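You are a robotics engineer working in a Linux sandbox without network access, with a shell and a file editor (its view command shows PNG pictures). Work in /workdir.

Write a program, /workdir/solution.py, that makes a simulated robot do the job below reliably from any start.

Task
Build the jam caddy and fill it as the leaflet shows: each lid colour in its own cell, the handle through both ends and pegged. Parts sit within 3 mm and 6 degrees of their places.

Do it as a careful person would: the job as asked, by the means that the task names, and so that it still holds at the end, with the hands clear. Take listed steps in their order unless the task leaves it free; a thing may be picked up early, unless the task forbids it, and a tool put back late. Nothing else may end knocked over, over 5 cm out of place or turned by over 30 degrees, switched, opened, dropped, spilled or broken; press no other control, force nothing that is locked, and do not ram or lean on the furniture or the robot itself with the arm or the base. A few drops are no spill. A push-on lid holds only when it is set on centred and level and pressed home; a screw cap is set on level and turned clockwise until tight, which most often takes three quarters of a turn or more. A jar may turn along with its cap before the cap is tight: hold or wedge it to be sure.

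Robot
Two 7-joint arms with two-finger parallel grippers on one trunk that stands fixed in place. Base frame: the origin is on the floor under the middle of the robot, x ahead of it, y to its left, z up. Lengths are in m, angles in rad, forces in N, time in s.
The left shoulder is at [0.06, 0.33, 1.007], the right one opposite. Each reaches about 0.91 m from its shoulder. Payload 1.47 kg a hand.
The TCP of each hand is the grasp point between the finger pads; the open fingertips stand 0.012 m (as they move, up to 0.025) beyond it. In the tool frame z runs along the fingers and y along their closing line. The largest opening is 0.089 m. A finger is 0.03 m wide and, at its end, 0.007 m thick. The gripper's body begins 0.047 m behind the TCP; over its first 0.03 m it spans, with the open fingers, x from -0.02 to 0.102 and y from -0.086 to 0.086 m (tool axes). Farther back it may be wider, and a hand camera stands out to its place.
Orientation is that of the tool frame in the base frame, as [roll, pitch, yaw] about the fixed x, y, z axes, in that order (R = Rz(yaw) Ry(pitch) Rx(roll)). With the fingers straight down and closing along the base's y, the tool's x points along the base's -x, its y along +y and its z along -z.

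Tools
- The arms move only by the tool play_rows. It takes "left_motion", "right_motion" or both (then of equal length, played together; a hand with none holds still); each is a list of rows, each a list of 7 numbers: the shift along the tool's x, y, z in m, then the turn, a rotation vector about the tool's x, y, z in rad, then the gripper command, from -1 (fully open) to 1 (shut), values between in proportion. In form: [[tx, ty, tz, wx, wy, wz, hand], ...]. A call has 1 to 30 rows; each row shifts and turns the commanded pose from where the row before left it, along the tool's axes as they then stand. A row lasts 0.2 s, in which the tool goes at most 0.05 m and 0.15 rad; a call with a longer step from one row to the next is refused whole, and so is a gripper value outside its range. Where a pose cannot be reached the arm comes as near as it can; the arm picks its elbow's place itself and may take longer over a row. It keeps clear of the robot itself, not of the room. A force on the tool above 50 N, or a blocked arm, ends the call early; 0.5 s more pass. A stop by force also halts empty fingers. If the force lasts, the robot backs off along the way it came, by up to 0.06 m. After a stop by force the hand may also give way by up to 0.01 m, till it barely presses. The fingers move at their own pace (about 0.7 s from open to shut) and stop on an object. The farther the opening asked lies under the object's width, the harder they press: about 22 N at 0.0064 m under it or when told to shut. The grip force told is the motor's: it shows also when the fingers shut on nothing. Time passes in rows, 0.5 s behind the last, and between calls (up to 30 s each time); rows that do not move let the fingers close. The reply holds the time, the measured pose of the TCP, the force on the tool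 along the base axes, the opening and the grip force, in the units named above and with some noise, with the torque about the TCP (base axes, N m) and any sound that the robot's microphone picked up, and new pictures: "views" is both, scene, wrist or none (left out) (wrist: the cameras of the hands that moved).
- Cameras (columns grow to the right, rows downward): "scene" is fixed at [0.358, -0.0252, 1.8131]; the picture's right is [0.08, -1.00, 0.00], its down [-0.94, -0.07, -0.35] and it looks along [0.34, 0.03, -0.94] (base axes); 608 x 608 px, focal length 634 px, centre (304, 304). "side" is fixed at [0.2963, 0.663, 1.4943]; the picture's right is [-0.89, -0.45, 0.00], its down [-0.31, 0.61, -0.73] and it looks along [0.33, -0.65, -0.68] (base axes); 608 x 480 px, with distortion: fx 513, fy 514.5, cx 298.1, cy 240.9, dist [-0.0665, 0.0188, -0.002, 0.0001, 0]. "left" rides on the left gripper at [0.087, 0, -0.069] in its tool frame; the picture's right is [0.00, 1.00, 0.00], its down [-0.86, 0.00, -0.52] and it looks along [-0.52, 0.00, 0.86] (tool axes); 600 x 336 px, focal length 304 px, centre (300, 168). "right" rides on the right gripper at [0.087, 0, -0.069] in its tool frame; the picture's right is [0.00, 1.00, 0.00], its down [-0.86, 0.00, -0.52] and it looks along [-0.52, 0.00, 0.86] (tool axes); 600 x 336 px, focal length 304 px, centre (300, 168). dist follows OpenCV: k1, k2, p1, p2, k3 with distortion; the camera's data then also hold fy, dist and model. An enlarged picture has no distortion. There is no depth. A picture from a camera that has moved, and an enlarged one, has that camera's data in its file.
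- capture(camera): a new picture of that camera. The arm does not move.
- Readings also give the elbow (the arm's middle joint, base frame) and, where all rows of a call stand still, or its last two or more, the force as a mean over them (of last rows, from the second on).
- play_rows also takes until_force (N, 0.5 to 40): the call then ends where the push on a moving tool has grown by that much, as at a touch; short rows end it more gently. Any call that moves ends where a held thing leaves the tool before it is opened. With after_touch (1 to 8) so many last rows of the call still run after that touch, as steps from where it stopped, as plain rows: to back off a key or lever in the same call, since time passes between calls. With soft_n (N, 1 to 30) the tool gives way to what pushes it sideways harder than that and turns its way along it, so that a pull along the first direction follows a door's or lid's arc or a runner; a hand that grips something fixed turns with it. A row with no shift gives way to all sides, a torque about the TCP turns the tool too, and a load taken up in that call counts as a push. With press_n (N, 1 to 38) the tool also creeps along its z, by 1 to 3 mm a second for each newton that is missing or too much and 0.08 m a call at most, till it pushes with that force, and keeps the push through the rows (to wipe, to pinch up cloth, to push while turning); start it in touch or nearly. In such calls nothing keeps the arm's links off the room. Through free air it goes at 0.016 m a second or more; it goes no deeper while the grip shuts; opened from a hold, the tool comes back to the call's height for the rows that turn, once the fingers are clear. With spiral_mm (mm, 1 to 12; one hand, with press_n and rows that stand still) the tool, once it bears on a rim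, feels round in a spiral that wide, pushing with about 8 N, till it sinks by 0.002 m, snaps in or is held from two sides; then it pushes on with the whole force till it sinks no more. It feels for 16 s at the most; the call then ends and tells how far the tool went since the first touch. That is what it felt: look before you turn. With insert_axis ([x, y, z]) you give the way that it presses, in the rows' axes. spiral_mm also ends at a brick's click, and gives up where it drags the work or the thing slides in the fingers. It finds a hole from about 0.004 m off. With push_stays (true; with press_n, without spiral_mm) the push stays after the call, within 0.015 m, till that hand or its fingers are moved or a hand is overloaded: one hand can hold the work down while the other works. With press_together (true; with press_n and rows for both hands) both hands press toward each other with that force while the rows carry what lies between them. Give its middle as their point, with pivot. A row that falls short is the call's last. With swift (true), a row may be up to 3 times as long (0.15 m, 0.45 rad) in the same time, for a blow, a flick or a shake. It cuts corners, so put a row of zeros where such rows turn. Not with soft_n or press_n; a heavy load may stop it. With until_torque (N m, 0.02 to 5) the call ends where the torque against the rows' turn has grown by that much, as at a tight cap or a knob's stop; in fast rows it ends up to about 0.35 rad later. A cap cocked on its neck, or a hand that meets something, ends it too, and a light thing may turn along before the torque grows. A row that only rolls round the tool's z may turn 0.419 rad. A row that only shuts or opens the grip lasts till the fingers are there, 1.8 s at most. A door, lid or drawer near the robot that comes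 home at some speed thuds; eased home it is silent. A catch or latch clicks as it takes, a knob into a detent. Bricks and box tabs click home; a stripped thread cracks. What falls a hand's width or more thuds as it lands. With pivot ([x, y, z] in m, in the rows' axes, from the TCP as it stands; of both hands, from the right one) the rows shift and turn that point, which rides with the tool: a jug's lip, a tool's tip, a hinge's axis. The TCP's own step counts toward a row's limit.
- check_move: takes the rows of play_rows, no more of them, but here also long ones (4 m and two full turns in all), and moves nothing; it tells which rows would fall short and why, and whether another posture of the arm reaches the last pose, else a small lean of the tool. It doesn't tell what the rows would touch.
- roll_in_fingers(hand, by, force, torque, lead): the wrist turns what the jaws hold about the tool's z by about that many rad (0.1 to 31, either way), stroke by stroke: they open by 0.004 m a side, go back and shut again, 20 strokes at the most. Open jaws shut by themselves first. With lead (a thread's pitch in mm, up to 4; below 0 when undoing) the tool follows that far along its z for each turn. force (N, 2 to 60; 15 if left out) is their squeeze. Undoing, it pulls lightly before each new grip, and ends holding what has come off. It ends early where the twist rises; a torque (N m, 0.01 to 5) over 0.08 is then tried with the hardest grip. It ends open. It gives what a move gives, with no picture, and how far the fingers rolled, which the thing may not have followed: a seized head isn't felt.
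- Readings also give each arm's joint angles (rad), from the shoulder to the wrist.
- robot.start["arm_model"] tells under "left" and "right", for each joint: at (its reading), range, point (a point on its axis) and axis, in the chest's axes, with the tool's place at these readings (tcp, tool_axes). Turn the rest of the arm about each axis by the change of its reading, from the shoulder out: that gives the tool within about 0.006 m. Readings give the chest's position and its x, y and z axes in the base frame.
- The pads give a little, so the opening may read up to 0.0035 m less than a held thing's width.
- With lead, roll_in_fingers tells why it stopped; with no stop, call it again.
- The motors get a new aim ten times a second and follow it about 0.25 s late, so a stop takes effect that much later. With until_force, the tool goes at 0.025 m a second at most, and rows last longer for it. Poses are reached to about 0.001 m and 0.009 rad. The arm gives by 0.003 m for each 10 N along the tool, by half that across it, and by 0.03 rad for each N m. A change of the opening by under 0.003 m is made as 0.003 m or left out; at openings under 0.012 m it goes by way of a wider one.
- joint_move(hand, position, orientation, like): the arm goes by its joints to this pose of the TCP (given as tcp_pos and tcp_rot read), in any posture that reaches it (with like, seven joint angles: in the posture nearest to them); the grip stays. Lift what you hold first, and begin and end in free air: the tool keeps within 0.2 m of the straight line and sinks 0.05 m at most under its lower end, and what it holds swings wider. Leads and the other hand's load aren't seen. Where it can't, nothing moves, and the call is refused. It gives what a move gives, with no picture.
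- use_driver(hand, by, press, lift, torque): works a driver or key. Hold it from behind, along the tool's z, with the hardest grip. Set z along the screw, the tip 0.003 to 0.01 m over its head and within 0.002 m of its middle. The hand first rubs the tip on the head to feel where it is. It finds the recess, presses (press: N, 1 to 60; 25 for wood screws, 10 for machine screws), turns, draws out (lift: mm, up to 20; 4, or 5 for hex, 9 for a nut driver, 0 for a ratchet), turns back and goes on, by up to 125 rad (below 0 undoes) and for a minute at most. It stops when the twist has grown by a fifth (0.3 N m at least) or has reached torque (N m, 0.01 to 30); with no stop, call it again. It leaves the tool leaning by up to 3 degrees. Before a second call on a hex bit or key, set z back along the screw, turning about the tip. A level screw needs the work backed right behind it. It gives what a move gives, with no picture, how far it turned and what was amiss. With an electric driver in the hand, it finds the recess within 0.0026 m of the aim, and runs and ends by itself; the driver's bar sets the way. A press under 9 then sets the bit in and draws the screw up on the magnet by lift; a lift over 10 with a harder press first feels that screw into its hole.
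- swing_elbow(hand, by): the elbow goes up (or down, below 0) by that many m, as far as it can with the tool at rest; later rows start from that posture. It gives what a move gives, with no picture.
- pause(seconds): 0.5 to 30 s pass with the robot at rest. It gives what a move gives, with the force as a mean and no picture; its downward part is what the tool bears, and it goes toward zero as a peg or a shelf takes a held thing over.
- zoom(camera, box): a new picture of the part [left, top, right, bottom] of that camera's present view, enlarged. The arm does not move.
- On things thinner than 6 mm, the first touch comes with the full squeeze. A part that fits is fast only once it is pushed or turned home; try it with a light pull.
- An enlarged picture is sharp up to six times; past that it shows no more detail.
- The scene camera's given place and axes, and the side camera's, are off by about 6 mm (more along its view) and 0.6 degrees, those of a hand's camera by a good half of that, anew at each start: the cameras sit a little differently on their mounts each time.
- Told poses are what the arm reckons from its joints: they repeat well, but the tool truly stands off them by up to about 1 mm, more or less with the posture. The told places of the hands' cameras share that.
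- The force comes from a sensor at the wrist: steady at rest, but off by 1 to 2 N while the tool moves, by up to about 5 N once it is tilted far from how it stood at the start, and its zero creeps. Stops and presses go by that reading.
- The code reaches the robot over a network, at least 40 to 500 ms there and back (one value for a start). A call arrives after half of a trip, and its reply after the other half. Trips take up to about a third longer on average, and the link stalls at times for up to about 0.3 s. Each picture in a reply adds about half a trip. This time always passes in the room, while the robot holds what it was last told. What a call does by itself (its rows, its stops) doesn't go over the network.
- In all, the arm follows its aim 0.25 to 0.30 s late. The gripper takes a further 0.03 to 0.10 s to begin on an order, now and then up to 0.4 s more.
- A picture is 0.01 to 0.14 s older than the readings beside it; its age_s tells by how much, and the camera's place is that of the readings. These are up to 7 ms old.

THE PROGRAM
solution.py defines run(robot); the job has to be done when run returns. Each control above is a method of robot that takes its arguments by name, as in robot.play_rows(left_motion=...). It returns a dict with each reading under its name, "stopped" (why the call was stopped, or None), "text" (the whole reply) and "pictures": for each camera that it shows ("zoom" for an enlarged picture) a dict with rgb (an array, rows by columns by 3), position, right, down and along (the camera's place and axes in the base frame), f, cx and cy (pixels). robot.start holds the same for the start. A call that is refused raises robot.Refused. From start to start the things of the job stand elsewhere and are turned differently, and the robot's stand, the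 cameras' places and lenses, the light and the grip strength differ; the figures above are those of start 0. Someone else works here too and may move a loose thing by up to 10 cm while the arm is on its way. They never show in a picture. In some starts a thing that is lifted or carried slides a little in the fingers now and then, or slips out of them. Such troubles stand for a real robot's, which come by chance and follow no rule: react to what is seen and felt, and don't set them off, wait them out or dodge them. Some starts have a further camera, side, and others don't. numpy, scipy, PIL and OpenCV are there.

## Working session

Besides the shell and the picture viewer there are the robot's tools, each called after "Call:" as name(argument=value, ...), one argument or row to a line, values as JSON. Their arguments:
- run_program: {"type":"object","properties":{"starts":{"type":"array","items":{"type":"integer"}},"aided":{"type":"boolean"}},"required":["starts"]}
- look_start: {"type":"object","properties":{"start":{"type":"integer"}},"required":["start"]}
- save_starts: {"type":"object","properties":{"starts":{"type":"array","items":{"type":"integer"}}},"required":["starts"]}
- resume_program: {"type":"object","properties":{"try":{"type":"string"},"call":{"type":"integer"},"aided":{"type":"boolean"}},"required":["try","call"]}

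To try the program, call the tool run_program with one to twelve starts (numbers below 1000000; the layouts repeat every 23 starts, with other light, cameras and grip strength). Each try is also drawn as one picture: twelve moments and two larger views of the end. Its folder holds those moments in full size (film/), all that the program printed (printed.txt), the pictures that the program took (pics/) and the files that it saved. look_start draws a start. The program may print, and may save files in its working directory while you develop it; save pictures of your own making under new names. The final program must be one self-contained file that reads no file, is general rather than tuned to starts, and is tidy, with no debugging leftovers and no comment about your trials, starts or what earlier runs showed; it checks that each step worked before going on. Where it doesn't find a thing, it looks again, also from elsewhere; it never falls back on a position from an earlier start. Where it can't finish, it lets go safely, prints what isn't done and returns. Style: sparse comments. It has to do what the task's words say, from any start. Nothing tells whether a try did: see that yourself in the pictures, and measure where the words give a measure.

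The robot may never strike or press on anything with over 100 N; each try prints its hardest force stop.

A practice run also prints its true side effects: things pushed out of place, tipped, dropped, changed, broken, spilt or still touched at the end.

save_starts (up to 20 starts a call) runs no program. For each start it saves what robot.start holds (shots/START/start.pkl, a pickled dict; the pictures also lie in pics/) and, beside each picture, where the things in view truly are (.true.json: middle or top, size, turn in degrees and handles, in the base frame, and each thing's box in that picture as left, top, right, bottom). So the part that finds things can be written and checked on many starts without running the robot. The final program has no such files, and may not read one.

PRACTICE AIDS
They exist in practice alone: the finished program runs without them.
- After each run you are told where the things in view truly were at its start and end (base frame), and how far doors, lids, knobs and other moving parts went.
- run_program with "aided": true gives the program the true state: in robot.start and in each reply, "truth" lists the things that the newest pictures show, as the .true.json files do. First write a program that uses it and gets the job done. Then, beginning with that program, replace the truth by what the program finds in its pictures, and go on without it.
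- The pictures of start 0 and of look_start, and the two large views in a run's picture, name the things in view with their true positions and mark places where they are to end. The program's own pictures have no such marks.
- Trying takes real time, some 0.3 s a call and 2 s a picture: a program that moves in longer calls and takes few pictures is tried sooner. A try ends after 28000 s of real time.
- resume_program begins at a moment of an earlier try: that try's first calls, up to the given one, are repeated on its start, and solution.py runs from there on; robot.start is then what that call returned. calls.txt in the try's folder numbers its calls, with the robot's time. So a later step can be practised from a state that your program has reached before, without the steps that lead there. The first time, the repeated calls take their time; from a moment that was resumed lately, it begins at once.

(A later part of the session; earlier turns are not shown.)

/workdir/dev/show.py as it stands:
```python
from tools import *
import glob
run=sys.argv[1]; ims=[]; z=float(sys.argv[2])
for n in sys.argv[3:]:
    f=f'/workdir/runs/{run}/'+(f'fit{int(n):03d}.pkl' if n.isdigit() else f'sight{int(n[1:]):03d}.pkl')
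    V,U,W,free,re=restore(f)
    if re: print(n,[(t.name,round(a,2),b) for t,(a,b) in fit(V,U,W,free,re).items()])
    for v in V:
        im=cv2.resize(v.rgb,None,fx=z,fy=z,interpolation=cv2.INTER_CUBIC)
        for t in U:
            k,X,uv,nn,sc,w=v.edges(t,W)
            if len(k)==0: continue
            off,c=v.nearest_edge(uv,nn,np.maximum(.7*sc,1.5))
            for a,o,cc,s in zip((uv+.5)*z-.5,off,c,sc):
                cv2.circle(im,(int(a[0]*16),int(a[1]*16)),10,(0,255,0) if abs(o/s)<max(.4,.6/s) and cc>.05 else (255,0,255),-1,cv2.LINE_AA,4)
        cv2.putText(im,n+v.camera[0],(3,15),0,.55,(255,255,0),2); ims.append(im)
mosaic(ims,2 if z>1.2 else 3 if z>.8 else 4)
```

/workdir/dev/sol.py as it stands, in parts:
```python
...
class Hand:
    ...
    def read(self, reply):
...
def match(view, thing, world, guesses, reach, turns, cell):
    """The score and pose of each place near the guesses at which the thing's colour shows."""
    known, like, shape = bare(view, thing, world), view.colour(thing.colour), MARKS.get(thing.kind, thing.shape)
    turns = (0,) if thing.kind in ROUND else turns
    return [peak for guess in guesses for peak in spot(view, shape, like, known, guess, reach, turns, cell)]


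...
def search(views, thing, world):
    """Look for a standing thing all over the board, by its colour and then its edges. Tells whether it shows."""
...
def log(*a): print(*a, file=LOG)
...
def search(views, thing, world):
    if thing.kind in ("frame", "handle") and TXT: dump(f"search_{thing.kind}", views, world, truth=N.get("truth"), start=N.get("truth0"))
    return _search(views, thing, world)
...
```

Call:
run_program(
  starts=[98,99,100,101,102,103,104,105,106,107,108,109],
  aided=true,
)

```text
start 98: the program ran to its end; ended at 813 s after 565 calls; force stops 0; side effects: none; picture: runs/024_start98/film.png
truly, at the start (base frame, m): caddy frame middle [0.742, 0.017, 0.795], turned -89.0 degrees; side slat middle [0.589, 0.316, 0.748], turned -89.0 degrees; side slat middle [0.644, 0.316, 0.748], turned -89.0 degrees; long divider middle [0.702, 0.317, 0.748], turned -89.0 degrees; short divider middle [0.76, 0.387, 0.748], turned -89.0 degrees; short divider middle [0.762, 0.242, 0.748], turned -89.0 degrees; strawberry jam jar middle [0.685, -0.278, 0.76], turned -114.0 degrees; apricot jam jar middle [0.601, -0.364, 0.76], turned -97.0 degrees; plum jam jar middle [0.684, -0.193, 0.76], turned -80.0 degrees; gooseberry jam jar middle [0.6, -0.279, 0.76], turned -113.0 degrees; blueberry jam jar middle [0.686, -0.363, 0.76], turned -96.0 degrees; lemon jam jar middle [0.599, -0.194, 0.76], turned -79.0 degrees; handle bar middle [0.765, -0.273, 0.749], turned -89.0 degrees; peg middle [0.595, 0.176, 0.752], turned -89.0 degrees; peg middle [0.665, 0.176, 0.752], turned -89.0 degrees
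truly, at the end (base frame, m): caddy frame middle [0.626, 0.014, 0.795], turned -90.0 degrees; side slat middle [0.685, 0.014, 0.756], turned -90.0 degrees; side slat middle [0.567, 0.014, 0.756], turned -90.0 degrees; long divider middle [0.626, 0.014, 0.756], turned -90.0 degrees; short divider middle [0.625, -0.013, 0.756], turned 180.0 degrees; short divider middle [0.626, 0.042, 0.756], turned 0.0 degrees; strawberry jam jar middle [0.594, 0.069, 0.768], turned -114.0 degrees; apricot jam jar middle [0.596, 0.015, 0.768], turned -69.0 degrees; plum jam jar middle [0.595, -0.04, 0.768], turned -82.0 degrees; gooseberry jam jar middle [0.657, 0.07, 0.768], turned -102.0 degrees; blueberry jam jar middle [0.656, 0.014, 0.768], turned 53.0 degrees; lemon jam jar middle [0.658, -0.041, 0.768], turned -81.0 degrees; handle bar middle [0.625, 0.014, 0.838], turned -90.0 degrees; peg middle [0.626, 0.115, 0.844], turned -37.0 degrees; peg middle [0.625, -0.088, 0.844], turned -41.0 degrees; cream work board middle [0.802, 0.018, 0.738], turned -89.0 degrees
The caddy is built and filled.

start 99: the program ran to its end; ended at 954 s after 634 calls; force stops 0; side effects: none; picture: runs/024_start99/film.png
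truly, at the start (base frame, m): caddy frame middle [0.737, -0.038, 0.795], turned -92.0 degrees; side slat middle [0.597, 0.267, 0.748], turned -92.0 degrees; side slat middle [0.652, 0.265, 0.748], turned -92.0 degrees; long divider middle [0.71, 0.263, 0.748], turned -92.0 degrees; short divider middle [0.771, 0.331, 0.748], turned -92.0 degrees; short divider middle [0.767, 0.186, 0.748], turned -92.0 degrees; strawberry jam jar middle [0.667, -0.331, 0.76], turned -117.0 degrees; apricot jam jar middle [0.579, -0.413, 0.76], turned -100.0 degrees; plum jam jar middle [0.67, -0.246, 0.76], turned -83.0 degrees; gooseberry jam jar middle [0.582, -0.328, 0.76], turned -116.0 degrees; blueberry jam jar middle [0.664, -0.415, 0.76], turned -99.0 degrees; lemon jam jar middle [0.585, -0.243, 0.76], turned -82.0 degrees; handle bar middle [0.747, -0.328, 0.749], turned -92.0 degrees; peg middle [0.597, 0.127, 0.752], turned -92.0 degrees; peg middle [0.667, 0.125, 0.752], turned -92.0 degrees
truly, at the end (base frame, m): caddy frame middle [0.621, -0.033, 0.795], turned -90.0 degrees; side slat middle [0.68, -0.032, 0.756], turned -90.0 degrees; side slat middle [0.562, -0.033, 0.756], turned -90.0 degrees; long divider middle [0.621, -0.033, 0.756], turned -90.0 degrees; short divider middle [0.621, -0.005, 0.756], turned -180.0 degrees; short divider middle [0.621, -0.06, 0.756], turned -1.0 degrees; strawberry jam jar middle [0.589, 0.023, 0.768], turned -114.0 degrees; apricot jam jar middle [0.59, -0.033, 0.768], turned -67.0 degrees; plum jam jar middle [0.59, -0.086, 0.768], turned -81.0 degrees; gooseberry jam jar middle [0.651, 0.023, 0.768], turned -101.0 degrees; blueberry jam jar middle [0.652, -0.032, 0.768], turned 67.0 degrees; lemon jam jar middle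 [0.652, -0.087, 0.768], turned -78.0 degrees; handle bar middle [0.621, -0.031, 0.838], turned 90.0 degrees; peg middle [0.621, 0.071, 0.844], turned -78.0 degrees; peg middle [0.621, -0.133, 0.844], turned -42.0 degrees; cream work board middle [0.797, -0.04, 0.738], turned -92.0 degrees
The caddy is built and filled.

start 100: the program ran to its end; ended at 867 s after 584 calls; force stops 0; side effects: none; picture: runs/024_start100/film.png
truly, at the start (base frame, m): caddy frame middle [0.732, -0.077, 0.795], turned -93.0 degrees; side slat middle [0.601, 0.232, 0.748], turned -93.0 degrees; side slat middle [0.656, 0.228, 0.748], turned -93.0 degrees; long divider middle [0.714, 0.225, 0.748], turned -93.0 degrees; short divider middle [0.777, 0.291, 0.748], turned -93.0 degrees; short divider middle [0.768, 0.146, 0.748], turned -93.0 degrees; strawberry jam jar middle [0.655, -0.368, 0.76], turned -118.0 degrees; apricot jam jar middle [0.565, -0.447, 0.76], turned -101.0 degrees; plum jam jar middle [0.66, -0.283, 0.76], turned -84.0 degrees; gooseberry jam jar middle [0.57, -0.363, 0.76], turned -117.0 degrees; blueberry jam jar middle [0.65, -0.453, 0.76], turned -100.0 degrees; lemon jam jar middle [0.575, -0.278, 0.76], turned -83.0 degrees; handle bar middle [0.735, -0.368, 0.749], turned -93.0 degrees; peg middle [0.597, 0.092, 0.752], turned -93.0 degrees; peg middle [0.667, 0.087, 0.752], turned -93.0 degrees
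truly, at the end (base frame, m): caddy frame middle [0.616, -0.069, 0.795], turned -91.0 degrees; side slat middle [0.676, -0.07, 0.756], turned -91.0 degrees; side slat middle [0.557, -0.067, 0.756], turned -91.0 degrees; long divider middle [0.616, -0.068, 0.756], turned -91.0 degrees; short divider middle [0.617, -0.041, 0.756], turned 178.0 degrees; short divider middle [0.616, -0.096, 0.756], turned -2.0 degrees; strawberry jam jar middle [0.587, -0.011, 0.768], turned -116.0 degrees; apricot jam jar middle [0.586, -0.067, 0.768], turned -56.0 degrees; plum jam jar middle [0.585, -0.121, 0.768], turned -85.0 degrees; gooseberry jam jar middle [0.648, -0.014, 0.768], turned -100.0 degrees; blueberry jam jar middle [0.646, -0.069, 0.768], turned 69.0 degrees; lemon jam jar middle [0.646, -0.126, 0.768], turned -111.0 degrees; handle bar middle [0.617, -0.068, 0.838], turned 89.0 degrees; peg middle [0.619, 0.033, 0.844], turned -39.0 degrees; peg middle [0.614, -0.169, 0.844], turned -76.0 degrees; cream work board middle [0.792, -0.081, 0.738], turned -93.0 degrees
The caddy is built and filled.

start 101: the program ran to its end; ended at 1031 s after 600 calls; force stops 0; side effects: none; picture: runs/024_start101/film.png
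truly, at the start (base frame, m): caddy frame middle [0.743, -0.07, 0.795], turned -93.0 degrees; side slat middle [0.607, 0.236, 0.748], turned -93.0 degrees; side slat middle [0.662, 0.234, 0.748], turned -93.0 degrees; long divider middle [0.72, 0.231, 0.748], turned -93.0 degrees; short divider middle [0.782, 0.299, 0.748], turned -93.0 degrees; short divider middle [0.776, 0.154, 0.748], turned -93.0 degrees; strawberry jam jar middle [0.67, -0.362, 0.76], turned -118.0 degrees; apricot jam jar middle [0.582, -0.443, 0.76], turned -101.0 degrees; plum jam jar middle [0.674, -0.277, 0.76], turned -84.0 degrees; gooseberry jam jar middle [0.585, -0.358, 0.76], turned -117.0 degrees; blueberry jam jar middle [0.667, -0.447, 0.76], turned -100.0 degrees; lemon jam jar middle [0.589, -0.273, 0.76], turned -83.0 degrees; handle bar middle [0.75, -0.361, 0.749], turned -93.0 degrees; peg middle [0.606, 0.096, 0.752], turned -93.0 degrees; peg middle [0.676, 0.093, 0.752], turned -93.0 degrees
truly, at the end (base frame, m): caddy frame middle [0.626, -0.072, 0.795], turned -90.0 degrees; side slat middle [0.686, -0.072, 0.756], turned -90.0 degrees; side slat middle [0.567, -0.072, 0.756], turned -90.0 degrees; long divider middle [0.626, -0.072, 0.756], turned -90.0 degrees; short divider middle [0.627, -0.044, 0.756], turned 180.0 degrees; short divider middle [0.626, -0.1, 0.756], turned -1.0 degrees; strawberry jam jar middle [0.595, -0.016, 0.768], turned -115.0 degrees; apricot jam jar middle [0.596, -0.073, 0.768], turned -133.0 degrees; plum jam jar middle [0.595, -0.125, 0.768], turned -81.0 degrees; gooseberry jam jar middle [0.656, -0.016, 0.768], turned -85.0 degrees; blueberry jam jar middle [0.656, -0.071, 0.768], turned 68.0 degrees; lemon jam jar middle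 [0.658, -0.127, 0.768], turned -77.0 degrees; handle bar middle [0.626, -0.074, 0.838], turned 90.0 degrees; peg middle [0.625, 0.028, 0.845], turned -46.0 degrees; peg middle [0.626, -0.176, 0.844], turned -102.0 degrees; cream work board middle [0.803, -0.073, 0.738], turned -93.0 degrees
Trying again: the orange jar has slipped from the fingers.
The caddy is built and filled.

start 102: the program ran to its end; ended at 873 s after 568 calls; force stops 0; side effects: none; picture: runs/024_start102/film.png
truly, at the start (base frame, m): caddy frame middle [0.731, -0.041, 0.795], turned -88.0 degrees; side slat middle [0.571, 0.254, 0.748], turned -88.0 degrees; side slat middle [0.626, 0.256, 0.748], turned -88.0 degrees; long divider middle [0.684, 0.258, 0.748], turned -88.0 degrees; short divider middle [0.74, 0.33, 0.748], turned -88.0 degrees; short divider middle [0.745, 0.185, 0.748], turned -88.0 degrees; strawberry jam jar middle [0.681, -0.338, 0.76], turned -113.0 degrees; apricot jam jar middle [0.599, -0.426, 0.76], turned -96.0 degrees; plum jam jar middle [0.678, -0.253, 0.76], turned -79.0 degrees; gooseberry jam jar middle [0.596, -0.341, 0.76], turned -112.0 degrees; blueberry jam jar middle [0.684, -0.423, 0.76], turned -95.0 degrees; lemon jam jar middle [0.593, -0.256, 0.76], turned -78.0 degrees; handle bar middle [0.761, -0.33, 0.749], turned -88.0 degrees; peg middle [0.581, 0.114, 0.752], turned -88.0 degrees; peg middle [0.651, 0.116, 0.752], turned -88.0 degrees
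truly, at the end (base frame, m): caddy frame middle [0.62, -0.045, 0.795], turned -90.0 degrees; side slat middle [0.679, -0.046, 0.756], turned -90.0 degrees; side slat middle [0.561, -0.045, 0.756], turned -90.0 degrees; long divider middle [0.62, -0.045, 0.756], turned -90.0 degrees; short divider middle [0.62, -0.073, 0.756], turned 0.0 degrees; short divider middle [0.62, -0.018, 0.756], turned 0.0 degrees; strawberry jam jar middle [0.59, 0.01, 0.768], turned -115.0 degrees; apricot jam jar middle [0.59, -0.044, 0.768], turned -69.0 degrees; plum jam jar middle [0.59, -0.099, 0.768], turned -84.0 degrees; gooseberry jam jar middle [0.651, 0.011, 0.768], turned -85.0 degrees; blueberry jam jar middle [0.651, -0.047, 0.768], turned -96.0 degrees; lemon jam jar middle [0.652, -0.101, 0.768], turned -76.0 degrees; handle bar middle [0.62, -0.046, 0.838], turned 90.0 degrees; peg middle [0.62, 0.055, 0.844], turned -13.0 degrees; peg middle [0.62, -0.148, 0.844], turned -25.0 degrees; cream work board middle [0.791, -0.039, 0.738], turned -88.0 degrees
The caddy is built and filled.

start 103: the program ran to its end; ended at 811 s after 546 calls; force stops 0; side effects: none; picture: runs/024_start103/film.png
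truly, at the start (base frame, m): caddy frame middle [0.721, -0.025, 0.795], turned -92.0 degrees; side slat middle [0.583, 0.281, 0.748], turned -92.0 degrees; side slat middle [0.638, 0.278, 0.748], turned -92.0 degrees; long divider middle [0.696, 0.276, 0.748], turned -92.0 degrees; short divider middle [0.757, 0.344, 0.748], turned -92.0 degrees; short divider middle [0.752, 0.199, 0.748], turned -92.0 degrees; strawberry jam jar middle [0.65, -0.317, 0.76], turned -117.0 degrees; apricot jam jar middle [0.562, -0.399, 0.76], turned -100.0 degrees; plum jam jar middle [0.653, -0.233, 0.76], turned -83.0 degrees; gooseberry jam jar middle [0.565, -0.314, 0.76], turned -116.0 degrees; blueberry jam jar middle [0.646, -0.402, 0.76], turned -99.0 degrees; lemon jam jar middle [0.568, -0.229, 0.76], turned -82.0 degrees; handle bar middle [0.73, -0.316, 0.749], turned -92.0 degrees; peg middle [0.582, 0.141, 0.752], turned -92.0 degrees; peg middle [0.652, 0.138, 0.752], turned -92.0 degrees
truly, at the end (base frame, m): caddy frame middle [0.61, -0.017, 0.795], turned -90.0 degrees; side slat middle [0.67, -0.017, 0.756], turned -90.0 degrees; side slat middle [0.551, -0.017, 0.756], turned -90.0 degrees; long divider middle [0.61, -0.017, 0.756], turned -90.0 degrees; short divider middle [0.61, 0.011, 0.756], turned 180.0 degrees; short divider middle [0.61, -0.045, 0.756], turned -1.0 degrees; strawberry jam jar middle [0.579, 0.039, 0.768], turned -78.0 degrees; apricot jam jar middle [0.579, -0.017, 0.768], turned 22.0 degrees; plum jam jar middle [0.58, -0.071, 0.768], turned -83.0 degrees; gooseberry jam jar middle [0.641, 0.039, 0.768], turned -101.0 degrees; blueberry jam jar middle [0.642, -0.018, 0.768], turned 67.0 degrees; lemon jam jar middle [0.641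, -0.073, 0.768], turned -80.0 degrees; handle bar middle [0.611, -0.017, 0.838], turned 90.0 degrees; peg middle [0.61, 0.084, 0.844], turned -51.0 degrees; peg middle [0.61, -0.12, 0.844], turned -41.0 degrees; cream work board middle [0.781, -0.027, 0.738], turned -92.0 degrees
The caddy is built and filled.

start 104: the program ran to its end; ended at 930 s after 566 calls; force stops 0; side effects: none; picture: runs/024_start104/film.png
truly, at the start (base frame, m): caddy frame middle [0.734, -0.024, 0.795], turned -91.0 degrees; side slat middle [0.591, 0.279, 0.748], turned -91.0 degrees; side slat middle [0.646, 0.278, 0.748], turned -91.0 degrees; long divider middle [0.704, 0.277, 0.748], turned -91.0 degrees; short divider middle [0.764, 0.345, 0.748], turned -91.0 degrees; short divider middle [0.761, 0.2, 0.748], turned -91.0 degrees; strawberry jam jar middle [0.668, -0.318, 0.76], turned -116.0 degrees; apricot jam jar middle [0.581, -0.401, 0.76], turned -99.0 degrees; plum jam jar middle [0.67, -0.233, 0.76], turned -82.0 degrees; gooseberry jam jar middle [0.583, -0.316, 0.76], turned -115.0 degrees; blueberry jam jar middle [0.666, -0.403, 0.76], turned -98.0 degrees; lemon jam jar middle [0.585, -0.231, 0.76], turned -81.0 degrees; handle bar middle [0.748, -0.314, 0.749], turned -91.0 degrees; peg middle [0.593, 0.139, 0.752], turned -91.0 degrees; peg middle [0.663, 0.138, 0.752], turned -91.0 degrees
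truly, at the end (base frame, m): caddy frame middle [0.609, -0.022, 0.795], turned -90.0 degrees; side slat middle [0.669, -0.022, 0.756], turned -90.0 degrees; side slat middle [0.551, -0.022, 0.756], turned -90.0 degrees; long divider middle [0.61, -0.021, 0.756], turned -90.0 degrees; short divider middle [0.61, 0.007, 0.756], turned 180.0 degrees; short divider middle [0.609, -0.049, 0.756], turned -1.0 degrees; strawberry jam jar middle [0.579, 0.035, 0.768], turned -115.0 degrees; apricot jam jar middle [0.579, -0.02, 0.768], turned -54.0 degrees; plum jam jar middle [0.578, -0.074, 0.768], turned -84.0 degrees; gooseberry jam jar middle [0.641, 0.034, 0.768], turned -100.0 degrees; blueberry jam jar middle [0.641, -0.021, 0.768], turned 67.0 degrees; lemon jam jar middle [0.641, -0.077, 0.768], turned -77.0 degrees; handle bar middle [0.609, -0.021, 0.838], turned 90.0 degrees; peg middle [0.61, 0.08, 0.844], turned -39.0 degrees; peg middle [0.609, -0.123, 0.844], turned -43.0 degrees; cream work board middle [0.794, -0.025, 0.738], turned -91.0 degrees
The caddy is built and filled.

start 105: the program ran to its end; ended at 1017 s after 542 calls; force stops 0; side effects: none; picture: runs/024_start105/film.png
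truly, at the start (base frame, m): caddy frame middle [0.741, -0.035, 0.795], turned -89.0 degrees; side slat middle [0.585, 0.262, 0.748], turned -89.0 degrees; side slat middle [0.64, 0.263, 0.748], turned -89.0 degrees; long divider middle [0.698, 0.264, 0.748], turned -89.0 degrees; short divider middle [0.756, 0.335, 0.748], turned -89.0 degrees; short divider middle [0.759, 0.19, 0.748], turned -89.0 degrees; strawberry jam jar middle [0.687, -0.331, 0.76], turned -114.0 degrees; apricot jam jar middle [0.604, -0.418, 0.76], turned -97.0 degrees; plum jam jar middle [0.686, -0.246, 0.76], turned -80.0 degrees; gooseberry jam jar middle [0.602, -0.333, 0.76], turned -113.0 degrees; blueberry jam jar middle [0.689, -0.416, 0.76], turned -96.0 degrees; lemon jam jar middle [0.601, -0.248, 0.76], turned -79.0 degrees; handle bar middle [0.767, -0.325, 0.749], turned -89.0 degrees; peg middle [0.593, 0.122, 0.752], turned -89.0 degrees; peg middle [0.663, 0.123, 0.752], turned -89.0 degrees
truly, at the end (base frame, m): caddy frame middle [0.617, -0.045, 0.795], turned -90.0 degrees; side slat middle [0.676, -0.045, 0.756], turned -90.0 degrees; side slat middle [0.558, -0.045, 0.756], turned -90.0 degrees; long divider middle [0.617, -0.045, 0.756], turned -90.0 degrees; short divider middle [0.617, -0.072, 0.756], turned 0.0 degrees; short divider middle [0.617, -0.017, 0.756], turned 0.0 degrees; strawberry jam jar middle [0.586, 0.011, 0.768], turned -115.0 degrees; apricot jam jar middle [0.586, -0.044, 0.768], turned -68.0 degrees; plum jam jar middle [0.586, -0.099, 0.768], turned -81.0 degrees; gooseberry jam jar middle [0.648, 0.011, 0.768], turned -85.0 degrees; blueberry jam jar middle [0.647, -0.043, 0.768], turned -81.0 degrees; lemon jam jar middle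 [0.648, -0.1, 0.768], turned -79.0 degrees; handle bar middle [0.617, -0.044, 0.838], turned 90.0 degrees; peg middle [0.617, 0.058, 0.844], turned -75.0 degrees; peg middle [0.616, -0.146, 0.844], turned -56.0 degrees; cream work board middle [0.801, -0.034, 0.738], turned -89.0 degrees
The caddy is built and filled.

start 106: the program ran to its end; ended at 938 s after 613 calls; force stops 0; side effects: none; picture: runs/024_start106/film.png
truly, at the start (base frame, m): caddy frame middle [0.738, -0.065, 0.795], turned -87.0 degrees; side slat middle [0.572, 0.226, 0.748], turned -87.0 degrees; side slat middle [0.627, 0.229, 0.748], turned -87.0 degrees; long divider middle [0.685, 0.233, 0.748], turned -87.0 degrees; short divider middle [0.74, 0.306, 0.748], turned -87.0 degrees; short divider middle [0.748, 0.161, 0.748], turned -87.0 degrees; strawberry jam jar middle [0.695, -0.363, 0.76], turned -112.0 degrees; apricot jam jar middle [0.614, -0.452, 0.76], turned -95.0 degrees; plum jam jar middle [0.69, -0.278, 0.76], turned -78.0 degrees; gooseberry jam jar middle [0.61, -0.367, 0.76], turned -111.0 degrees; blueberry jam jar middle [0.699, -0.448, 0.76], turned -94.0 degrees; lemon jam jar middle [0.605, -0.283, 0.76], turned -77.0 degrees; handle bar middle [0.774, -0.353, 0.749], turned -87.0 degrees; peg middle [0.585, 0.087, 0.752], turned -87.0 degrees; peg middle [0.654, 0.091, 0.752], turned -87.0 degrees
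truly, at the end (base frame, m): caddy frame middle [0.611, -0.065, 0.795], turned -90.0 degrees; side slat middle [0.67, -0.065, 0.756], turned -90.0 degrees; side slat middle [0.552, -0.065, 0.756], turned -90.0 degrees; long divider middle [0.611, -0.065, 0.756], turned -90.0 degrees; short divider middle [0.611, -0.093, 0.756], turned -1.0 degrees; short divider middle [0.611, -0.037, 0.756], turned 0.0 degrees; strawberry jam jar middle [0.581, -0.009, 0.768], turned -115.0 degrees; apricot jam jar middle [0.581, -0.066, 0.768], turned -54.0 degrees; plum jam jar middle [0.58, -0.12, 0.768], turned -82.0 degrees; gooseberry jam jar middle [0.641, -0.009, 0.768], turned -85.0 degrees; blueberry jam jar middle [0.641, -0.065, 0.768], turned 55.0 degrees; lemon jam jar middle [0.641, -0.121, 0.768], turned -79.0 degrees; handle bar middle [0.611, -0.064, 0.838], turned 90.0 degrees; peg middle [0.612, 0.038, 0.844], turned -45.0 degrees; peg middle [0.61, -0.165, 0.844], turned -13.0 degrees; cream work board middle [0.798, -0.062, 0.738], turned -87.0 degrees
Trying again: the frame does not match its pictures.
The caddy is built and filled.

start 107: the program ran to its end; ended at 870 s after 593 calls; force stops 0; side effects: none; picture: runs/024_start107/film.png
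truly, at the start (base frame, m): caddy frame middle [0.734, 0.021, 0.795], turned -91.0 degrees; side slat middle [0.589, 0.323, 0.748], turned -91.0 degrees; side slat middle [0.644, 0.323, 0.748], turned -91.0 degrees; long divider middle [0.702, 0.322, 0.748], turned -91.0 degrees; short divider middle [0.762, 0.391, 0.748], turned -91.0 degrees; short divider middle [0.759, 0.246, 0.748], turned -91.0 degrees; strawberry jam jar middle [0.669, -0.273, 0.76], turned -116.0 degrees; apricot jam jar middle [0.582, -0.357, 0.76], turned -99.0 degrees; plum jam jar middle [0.67, -0.188, 0.76], turned -82.0 degrees; gooseberry jam jar middle [0.584, -0.272, 0.76], turned -115.0 degrees; blueberry jam jar middle [0.667, -0.358, 0.76], turned -98.0 degrees; lemon jam jar middle [0.585, -0.187, 0.76], turned -81.0 degrees; handle bar middle [0.749, -0.269, 0.749], turned -91.0 degrees; peg middle [0.591, 0.183, 0.752], turned -91.0 degrees; peg middle [0.661, 0.182, 0.752], turned -91.0 degrees
truly, at the end (base frame, m): caddy frame middle [0.615, 0.027, 0.795], turned -90.0 degrees; side slat middle [0.674, 0.026, 0.756], turned -90.0 degrees; side slat middle [0.556, 0.026, 0.756], turned -90.0 degrees; long divider middle [0.615, 0.027, 0.756], turned -90.0 degrees; short divider middle [0.615, 0.054, 0.756], turned 180.0 degrees; short divider middle [0.615, -0.001, 0.756], turned 0.0 degrees; strawberry jam jar middle [0.585, 0.083, 0.768], turned -116.0 degrees; apricot jam jar middle [0.584, 0.027, 0.768], turned -67.0 degrees; plum jam jar middle [0.585, -0.028, 0.768], turned -81.0 degrees; gooseberry jam jar middle [0.646, 0.082, 0.768], turned -100.0 degrees; blueberry jam jar middle [0.646, 0.027, 0.768], turned 52.0 degrees; lemon jam jar middle [0.647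, -0.029, 0.768], turned -79.0 degrees; handle bar middle [0.615, 0.027, 0.838], turned -90.0 degrees; peg middle [0.615, 0.129, 0.844], turned -40.0 degrees; peg middle [0.615, -0.075, 0.844], turned 4.0 degrees; cream work board middle [0.794, 0.02, 0.738], turned -91.0 degrees
The caddy is built and filled.

start 108: the program ran to its end; ended at 910 s after 548 calls; force stops 0; side effects: none; picture: runs/024_start108/film.png
truly, at the start (base frame, m): caddy frame middle [0.726, 0.056, 0.795], turned -89.0 degrees; side slat middle [0.571, 0.353, 0.748], turned -89.0 degrees; side slat middle [0.626, 0.354, 0.748], turned -89.0 degrees; long divider middle [0.684, 0.355, 0.748], turned -89.0 degrees; short divider middle [0.742, 0.426, 0.748], turned -89.0 degrees; short divider middle [0.744, 0.281, 0.748], turned -89.0 degrees; strawberry jam jar middle [0.671, -0.24, 0.76], turned -114.0 degrees; apricot jam jar middle [0.588, -0.327, 0.76], turned -97.0 degrees; plum jam jar middle [0.67, -0.155, 0.76], turned -80.0 degrees; gooseberry jam jar middle [0.586, -0.242, 0.76], turned -113.0 degrees; blueberry jam jar middle [0.673, -0.325, 0.76], turned -96.0 degrees; lemon jam jar middle [0.585, -0.157, 0.76], turned -79.0 degrees; handle bar middle [0.751, -0.234, 0.749], turned -89.0 degrees; peg middle [0.578, 0.213, 0.752], turned -89.0 degrees; peg middle [0.648, 0.215, 0.752], turned -89.0 degrees
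truly, at the end (base frame, m): caddy frame middle [0.609, 0.053, 0.795], turned -91.0 degrees; side slat middle [0.668, 0.053, 0.756], turned -90.0 degrees; side slat middle [0.55, 0.054, 0.756], turned -91.0 degrees; long divider middle [0.609, 0.054, 0.756], turned -91.0 degrees; short divider middle [0.609, 0.026, 0.756], turned 178.0 degrees; short divider middle [0.61, 0.081, 0.756], turned 0.0 degrees; strawberry jam jar middle [0.579, 0.108, 0.768], turned -117.0 degrees; apricot jam jar middle [0.578, 0.054, 0.768], turned -70.0 degrees; plum jam jar middle [0.577, 0.001, 0.768], turned -84.0 degrees; gooseberry jam jar middle [0.641, 0.108, 0.768], turned -99.0 degrees; blueberry jam jar middle [0.639, 0.053, 0.768], turned 52.0 degrees; lemon jam jar middle [0.64, -0.001, 0.768], turned -81.0 degrees; handle bar middle [0.609, 0.053, 0.838], turned -91.0 degrees; peg middle [0.611, 0.154, 0.844], turned -42.0 degrees; peg middle [0.607, -0.049, 0.844], turned -88.0 degrees; cream work board middle [0.786, 0.057, 0.738], turned -89.0 degrees
The caddy is built and filled.

start 109: the program ran to its end; ended at 878 s after 611 calls; force stops 0; side effects: none; picture: runs/024_start109/film.png
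truly, at the start (base frame, m): caddy frame middle [0.713, -0.066, 0.795], turned -91.0 degrees; side slat middle [0.567, 0.236, 0.748], turned -91.0 degrees; side slat middle [0.622, 0.236, 0.748], turned -91.0 degrees; long divider middle [0.68, 0.235, 0.748], turned -91.0 degrees; short divider middle [0.741, 0.304, 0.748], turned -91.0 degrees; short divider middle [0.738, 0.159, 0.748], turned -91.0 degrees; strawberry jam jar middle [0.648, -0.36, 0.76], turned -116.0 degrees; apricot jam jar middle [0.562, -0.444, 0.76], turned -99.0 degrees; plum jam jar middle [0.649, -0.275, 0.76], turned -82.0 degrees; gooseberry jam jar middle [0.563, -0.359, 0.76], turned -115.0 degrees; blueberry jam jar middle [0.647, -0.445, 0.76], turned -98.0 degrees; lemon jam jar middle [0.564, -0.274, 0.76], turned -81.0 degrees; handle bar middle [0.728, -0.356, 0.749], turned -91.0 degrees; peg middle [0.57, 0.096, 0.752], turned -91.0 degrees; peg middle [0.64, 0.095, 0.752], turned -91.0 degrees; cream work board middle [0.773, -0.067, 0.738], turned -91.0 degrees
truly, at the end (base frame, m): caddy frame middle [0.595, -0.061, 0.795], turned -90.0 degrees; side slat middle [0.654, -0.061, 0.756], turned -90.0 degrees; side slat middle [0.536, -0.062, 0.756], turned -90.0 degrees; long divider middle [0.595, -0.061, 0.756], turned -90.0 degrees; short divider middle [0.595, -0.034, 0.756], turned 1.0 degrees; short divider middle [0.595, -0.089, 0.756], turned 0.0 degrees; strawberry jam jar middle [0.564, -0.005, 0.768], turned -115.0 degrees; apricot jam jar middle [0.565, -0.06, 0.768], turned -67.0 degrees; plum jam jar middle [0.565, -0.116, 0.768], turned -81.0 degrees; gooseberry jam jar middle [0.625, -0.005, 0.768], turned -84.0 degrees; blueberry jam jar middle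 [0.627, -0.061, 0.768], turned -97.0 degrees; lemon jam jar middle [0.627, -0.117, 0.768], turned -80.0 degrees; handle bar middle [0.594, -0.06, 0.838], turned 90.0 degrees; peg middle [0.594, 0.042, 0.844], turned -38.0 degrees; peg middle [0.595, -0.161, 0.844], turned -27.0 degrees; cream work board middle [0.773, -0.067, 0.738], turned -91.0 degrees
Trying again: the short divider has slipped from the fingers.
The caddy is built and filled.
```

```bash
cd /workdir; for c in purple orange red yellow blue green; do echo -n "$c: "; grep -h "=>  $c jar" runs/024_start*/log.txt | sed -E 's/.*jar \(([-0-9.]+),([-0-9.]+),.*/\1,\2/' | tr '\n' ' '; echo; done; n=$(grep -n "^set_in purple" runs/024_start104/log.txt | cut -d: -f1); sed -n "$((n)),$((n+42))p" runs/024_start104/log.txt | cut -c1-165 | grep -v -E "sight|settle"
```

```text
purple: -30.8,-53.9 -30.4,-53.9 -29.9,-54.1 -30.4,-53.7 -31.3,-53.3 -30.5,-55.6 -30.5,-55.7 -29.7,-55.6 -31.8,-53.7 -30.9,-55.0 -30.2,-54.4 -31.4,-52.7 
orange: -30.8,2.1 -31.1,-0.7 -30.5,1.6 -31.5,0.7 -30.3,1.8 -31.3,0.9 -30.9,-1.0 -31.1,-0.0 -31.3,0.3 -30.4,1.3 -30.2,0.7 -31.0,0.7 
red: -31.9,57.1 -31.1,56.0 -30.3,55.0 -31.8,56.6 -31.5,57.3 -31.4,56.0 -31.1,56.2 -31.0,56.7 -31.3,55.3 -30.8,56.7 -31.7,54.9 -32.5,57.0 
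yellow: 30.9,-56.4 31.4,-55.1 32.6,-55.5 31.9,-56.1 31.6,-55.2 31.0,-55.8 30.8,-55.3 32.2,-55.4 31.8,-53.7 31.3,-55.7 32.1,-54.5 31.5,-55.3 
blue: 29.8,0.3 30.0,1.0 31.3,-1.4 31.2,0.0 31.2,0.3 30.0,0.7 30.1,-0.1 30.5,-0.2 30.0,0.2 31.9,0.4 30.0,-0.3 30.7,0.8 
green: 30.0,55.6 29.9,56.0 31.1,56.3 30.8,56.8 31.7,55.2 31.9,55.4 30.2,56.8 30.8,56.5 31.4,55.4 30.0,55.9 29.9,56.1 30.9,56.2 
set_in purple jar [call 245, 887s]
choose purple jar [call 245, 887s]
   -> right 45.0 (668.9,-228.9,799.1 h104.24 t170.0) held [  -7.93   -0.     67.79 -122.05  122.05  -10.68]
  #246 play_ l (523.5,97.8,969.1 h-61.96 t161.6) w88.8 F[-0.7  1.5 -0.2] sp239 j7 2.4 ey322   
  #247 play_ r (668.6,-228.5,875.4 h104.07 t170.0) w88.8 F[ 0.5 -0.6  0.3] sp98 j7 1.6 ey-274   
  #249 play_ r (668.3,-228.4,873.0 h104.05 t170.0) w60.8 F[ 0.38 -0.51 -0.88] sp98 j7 1.6 ey-274   
  #250 play_ r (667.4,-228.2,831.1 h104.03 t170.0) w60.8 F[ 0.3 -0.5 -0.9] sp105 j7 1.6 ey-270   
  #252 play_ r (667.6,-228.2,796.3 h104.05 t170.0) w60.8 F[ 0.7 -0.7 -0.7] sp109 j7 1.6 ey-267 6  
  #253 play_ r (667.2,-228.4,795.8 h104.03 t170.0) w45.6 F[ 0.55 -0.57 -0.66] sp109 j7 1.6 ey-267   
  #254 play_ r (668.1,-228.2,821.4 h104.03 t170.0) w45.6 F[ 0.5 -0.3 -2.2] sp106 j7 1.6 ey-269 12  
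  #255 play_ r (668.0,-228.5,871.5 h104.03 t170.0) w45.6 F[ 0.3 -0.4 -2.8] sp98 j7 1.6 ey-273   
seat right purple jar [call 255, 919s]
  #256 play_ r (578.7,-74.3,949.8 h105.17 t170.1) w45.6 F[ 0.3 -0.5 -2.2] sp102 j7 1.9 ey-244   
 fit34 frame 0.83/1222.0 d[-0.4  -0.13 -0.08 -0.    0.   -0.13] nudge 0.05 0.82 0.38
 fit35 frame 0.83/1223.5 d[ 0.02  0.01 -0.07  0.    0.   -0.01] purple jar 0.80/214.0 d[-0.01 -0.05 -0.05 -0.11  0.04 -0.01] nudge 0.05 0.77 0.67
  #260 play_ r (578.4,-73.4,870.0 h105.15 t171.4) w45.6 F[ 0.5 -1.  -2.2] sp127 j7 1.9 ey-237   
  #261 play_ r (578.3,-73.1,851.1 h105.26 t171.4) w45.6 F[ 0.4 -0.7 -2.2] sp131 j7 1.9 ey-234 5  
line_up right purple jar [call 261, 938s]
 fit36 frame 0.83/1078.5 d[-0.77 -0.09  0.09 -0.   -0.   -0.14] nudge 0.16 0.97 0.23
 fit37 frame 0.84/1077.5 d[ 0.02  0.01 -0.   -0.   -0.   -0.02] purple jar 0.82/198.48492424049175 d[-0.02  0.02 -0.03 -0.01 -0.02 -0.01] nudge 0.15 1.01 0.41
  #265 play_ r (577.5,-73.3,850.7 h105.16 t172.4) w45.6 F[ 0.6 -0.4 -2. ] sp133 j7 1.9 ey-237 5  
   lined [-0.18  0.49  0.98  0.04 -0.22 -0.03]
ease right [call 265, 950s]
  #266 play_ r (577.6,-73.5,850.7 h105.16 t172.3) w45.6 F[ 0.56 -0.52 -2.07] sp133 j7 1.9 ey-237   
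  #267 play_ r (577.3,-73.5,840.1 h105.16 t172.3) w45.6 F[ 0.5  -0.47 -2.02] sp135 j7 1.9 ey-235 3  
  #268 play_ r (577.4,-73.3,837.9 h105.16 t172.3) w45.6 F[ 0.55 -0.58 -2.13] sp135 j7 1.9 ey-234 3  
   eased True
  #269 play_ r (577.4,-72.8,807.0 h105.16 t172.3) w45.6 F[ 0.2 -0.8 -1. ] sp139 j7 1.9 ey-228 6 stopped in row 4 (right hand): the force on the tool changed by as mu
release right frame [call 269, 964s]
  #270 play_ r (577.4,-72.7,807.0 h105.16 t172.3) w53.6 F[ 0.49 -0.69 -0.67] sp139 j7 1.9 ey-228   
  #271 play_ r (576.4,-73.4,857.1 h105.16 t172.3) w53.6 F[ 0.6 -0.8 -1.1] sp133 j7 1.9 ey-237   
  #272 play_ r (576.5,-73.2,857.4 h105.16 t172.3) w88.8 F[ 0.55 -0.61 -0.84] sp133 j7 1.9 ey-237   
 fit38 frame 0.85/1168.5 d[-0.58 -0.04  0.07 -0.   -0.   -0.18] nudge 0.13 0.78 0.17
 fit39 frame 0.85/1169.5 d[-0.06 -0.04  0.03 -0.   -0.   -0.02] purple jar 0.92/168.9899494936612 d[ 0.01  0.   -0.05 -0.01  0.01  0.07] nudge 0.15 0.91 0.34
   =>  purple jar (-31.3,-53.3,8.3 h-0.00 t0.6) misfit 3.0
set_in orange jar [call 275, 978s]
choose orange jar [call 275, 978s]
   -> right 45.0 (577.6,-403.0,799.1 h-151.07 t170.0) held [  -7.93   -0.     67.79 -122.05  122.05  -10.68]
```

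```bash
cd /workdir; cat > dev/t76.py <<'E'
import re,glob,numpy as np,collections
R=collections.defaultdict(list)
for d in sorted(glob.glob('/workdir/runs/02[24]_start*')):
    txt=open(d+'/log.txt').read()
    for blk in txt.split('\nset_in ')[1:]:
        m=re.match(r'(\w+) jar',blk); e=re.search(r'=>  \w+ jar \(([-\d.]+),([-\d.]+)',blk)
        if not(m and e) or 'TROUBLE' in blk or 'hand_over' in blk: continue
        c=re.search(r'-> \w+ 45.0 \(.* t([\d.]+)\)',blk); r=re.search(r'release.*\n.*h([-\d.]+) t([\d.]+)\)',blk)
        if not(c and r): continue
        h=np.radians(float(r[1])); x,y=float(e[1]),float(e[2]); ox,oy=x-np.sign(x)*30.8,y-55.65*round(y/55.65)
        R[m[1]].append((float(r[1]),float(c[1]),float(r[2])-float(c[1]),ox*np.cos(h)+oy*np.sin(h),-ox*np.sin(h)+oy*np.cos(h)))
for k,v in R.items():
    v=np.array(v); print(k,len(v),'yaw',np.median(v[:,0]).round(),'tilt',np.median(v[:,1]),'dtilt %.1f+-%.1f'%(v[:,2].mean(),v[:,2].std()),'along %.1f+-%.1f'%(v[:,3].mean(),v[:,3].std()),'across %.1f+-%.1f'%(v[:,4].mean(),v[:,4].std()),'corr %.2f'%np.corrcoef(v[:,2],v[:,3])[0,1])
    print('   ',' '.join(f'{a:+.1f}/{b:+.1f}' for a,b in v[np.argsort(v[:,2])][:,2:4]))
E
python dev/t76.py; cd dev; python show.py 024_start104 1.5 37 | tail -1
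```

```text
purple 21 yaw 105.0 tilt 170.0 dtilt 1.5+-1.3 along 1.1+-1.0 across -0.5+-0.5 corr 0.56
    -1.4/-0.1 -1.2/-0.2 -0.3/+1.0 -0.2/+1.6 +0.2/-0.2 +0.8/+0.7 +1.1/+0.7 +1.1/+1.8 +1.7/+1.5 +1.8/+0.0 +1.8/+1.0 +2.1/-0.1 +2.2/+1.3 +2.2/+1.7 +2.3/+2.4 +2.3/-0.0 +2.4/+3.0 +2.7/+1.1 +2.9/+1.8 +2.9/+2.1 +3.2/+3.0
orange 21 yaw -120.0 tilt 170.0 dtilt -0.6+-0.5 along -0.7+-0.7 across -0.2+-0.5 corr -0.22
    -1.2/-0.5 -1.1/-0.9 -1.0/+0.9 -1.0/+0.2 -1.0/-0.9 -0.9/-0.5 -0.9/-0.1 -0.9/-0.0 -0.8/-0.9 -0.7/-0.6 -0.6/-1.7 -0.6/-1.7 -0.6/-1.5 -0.4/-1.3 -0.4/-1.9 -0.4/-0.2 -0.1/-0.0 -0.1/-0.7 -0.1/+0.1 +0.0/-2.0 +0.7/-0.7
red 22 yaw -105.0 tilt 170.0 dtilt 0.2+-0.4 along -0.4+-0.6 across -0.6+-0.5 corr 0.26
    -0.5/-0.7 -0.4/-1.2 -0.2/-1.0 -0.2/-0.2 -0.1/+0.5 +0.0/+0.3 +0.0/-1.1 +0.0/-0.6 +0.0/-0.3 +0.0/-0.9 +0.1/-0.6 +0.2/-0.5 +0.2/+0.5 +0.3/-1.0 +0.4/-0.3 +0.5/-0.7 +0.5/-1.0 +0.7/-1.4 +0.7/-0.1 +0.7/-0.5 +0.8/+1.0 +1.2/+0.2
yellow 22 yaw -120.0 tilt 180.0 dtilt -0.4+-0.5 along -0.8+-0.8 across 0.1+-0.7 corr -0.08
    -1.9/+0.0 -1.9/-0.3 -1.1/-1.9 -0.9/-0.8 -0.6/-0.7 -0.6/-1.0 -0.4/-0.9 -0.4/-0.7 -0.4/-0.2 -0.3/-0.9 -0.2/-0.9 -0.2/-2.2 -0.2/-1.5 -0.1/-0.3 -0.1/+1.8 -0.1/-1.8 -0.1/-0.9 -0.1/-0.8 -0.1/-1.0 -0.1/-0.2 -0.1/-1.6 +0.0/+0.1
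blue 22 yaw -75.0 tilt 160.0 dtilt -0.1+-0.4 along -0.6+-0.7 across -0.3+-0.5 corr 0.20
    -0.7/-0.6 -0.6/-1.2 -0.5/+0.2 -0.4/-0.6 -0.4/-1.3 -0.3/-1.4 -0.3/-2.6 -0.3/-0.1 -0.2/-0.2 -0.2/-0.5 -0.1/-0.5 -0.1/-0.0 +0.0/-0.4 +0.0/+0.1 +0.0/-0.9 +0.0/-0.7 +0.1/-0.8 +0.1/+0.1 +0.2/+0.5 +0.4/-1.0 +0.4/+0.1 +0.9/-0.7
green 22 yaw -75.0 tilt 160.0 dtilt 0.1+-0.4 along -0.4+-0.7 across -0.1+-0.6 corr -0.33
    -0.7/-0.6 -0.6/+0.7 -0.4/-0.6 -0.2/+0.9 -0.2/-0.1 -0.1/+0.5 -0.1/-0.1 -0.1/-1.3 -0.1/-0.5 +0.0/-1.8 +0.0/-0.6 +0.0/+0.2 +0.0/+0.2 +0.0/+0.4 +0.3/-1.4 +0.3/-1.3 +0.3/-0.5 +0.3/-1.1 +0.3/-0.5 +0.4/-0.1 +0.6/-0.8 +1.5/-0.7
37 [('frame', np.float64(0.84), np.float64(1077.5)), ('purple jar', np.float64(0.82), np.float64(198.48492424049175))]
```

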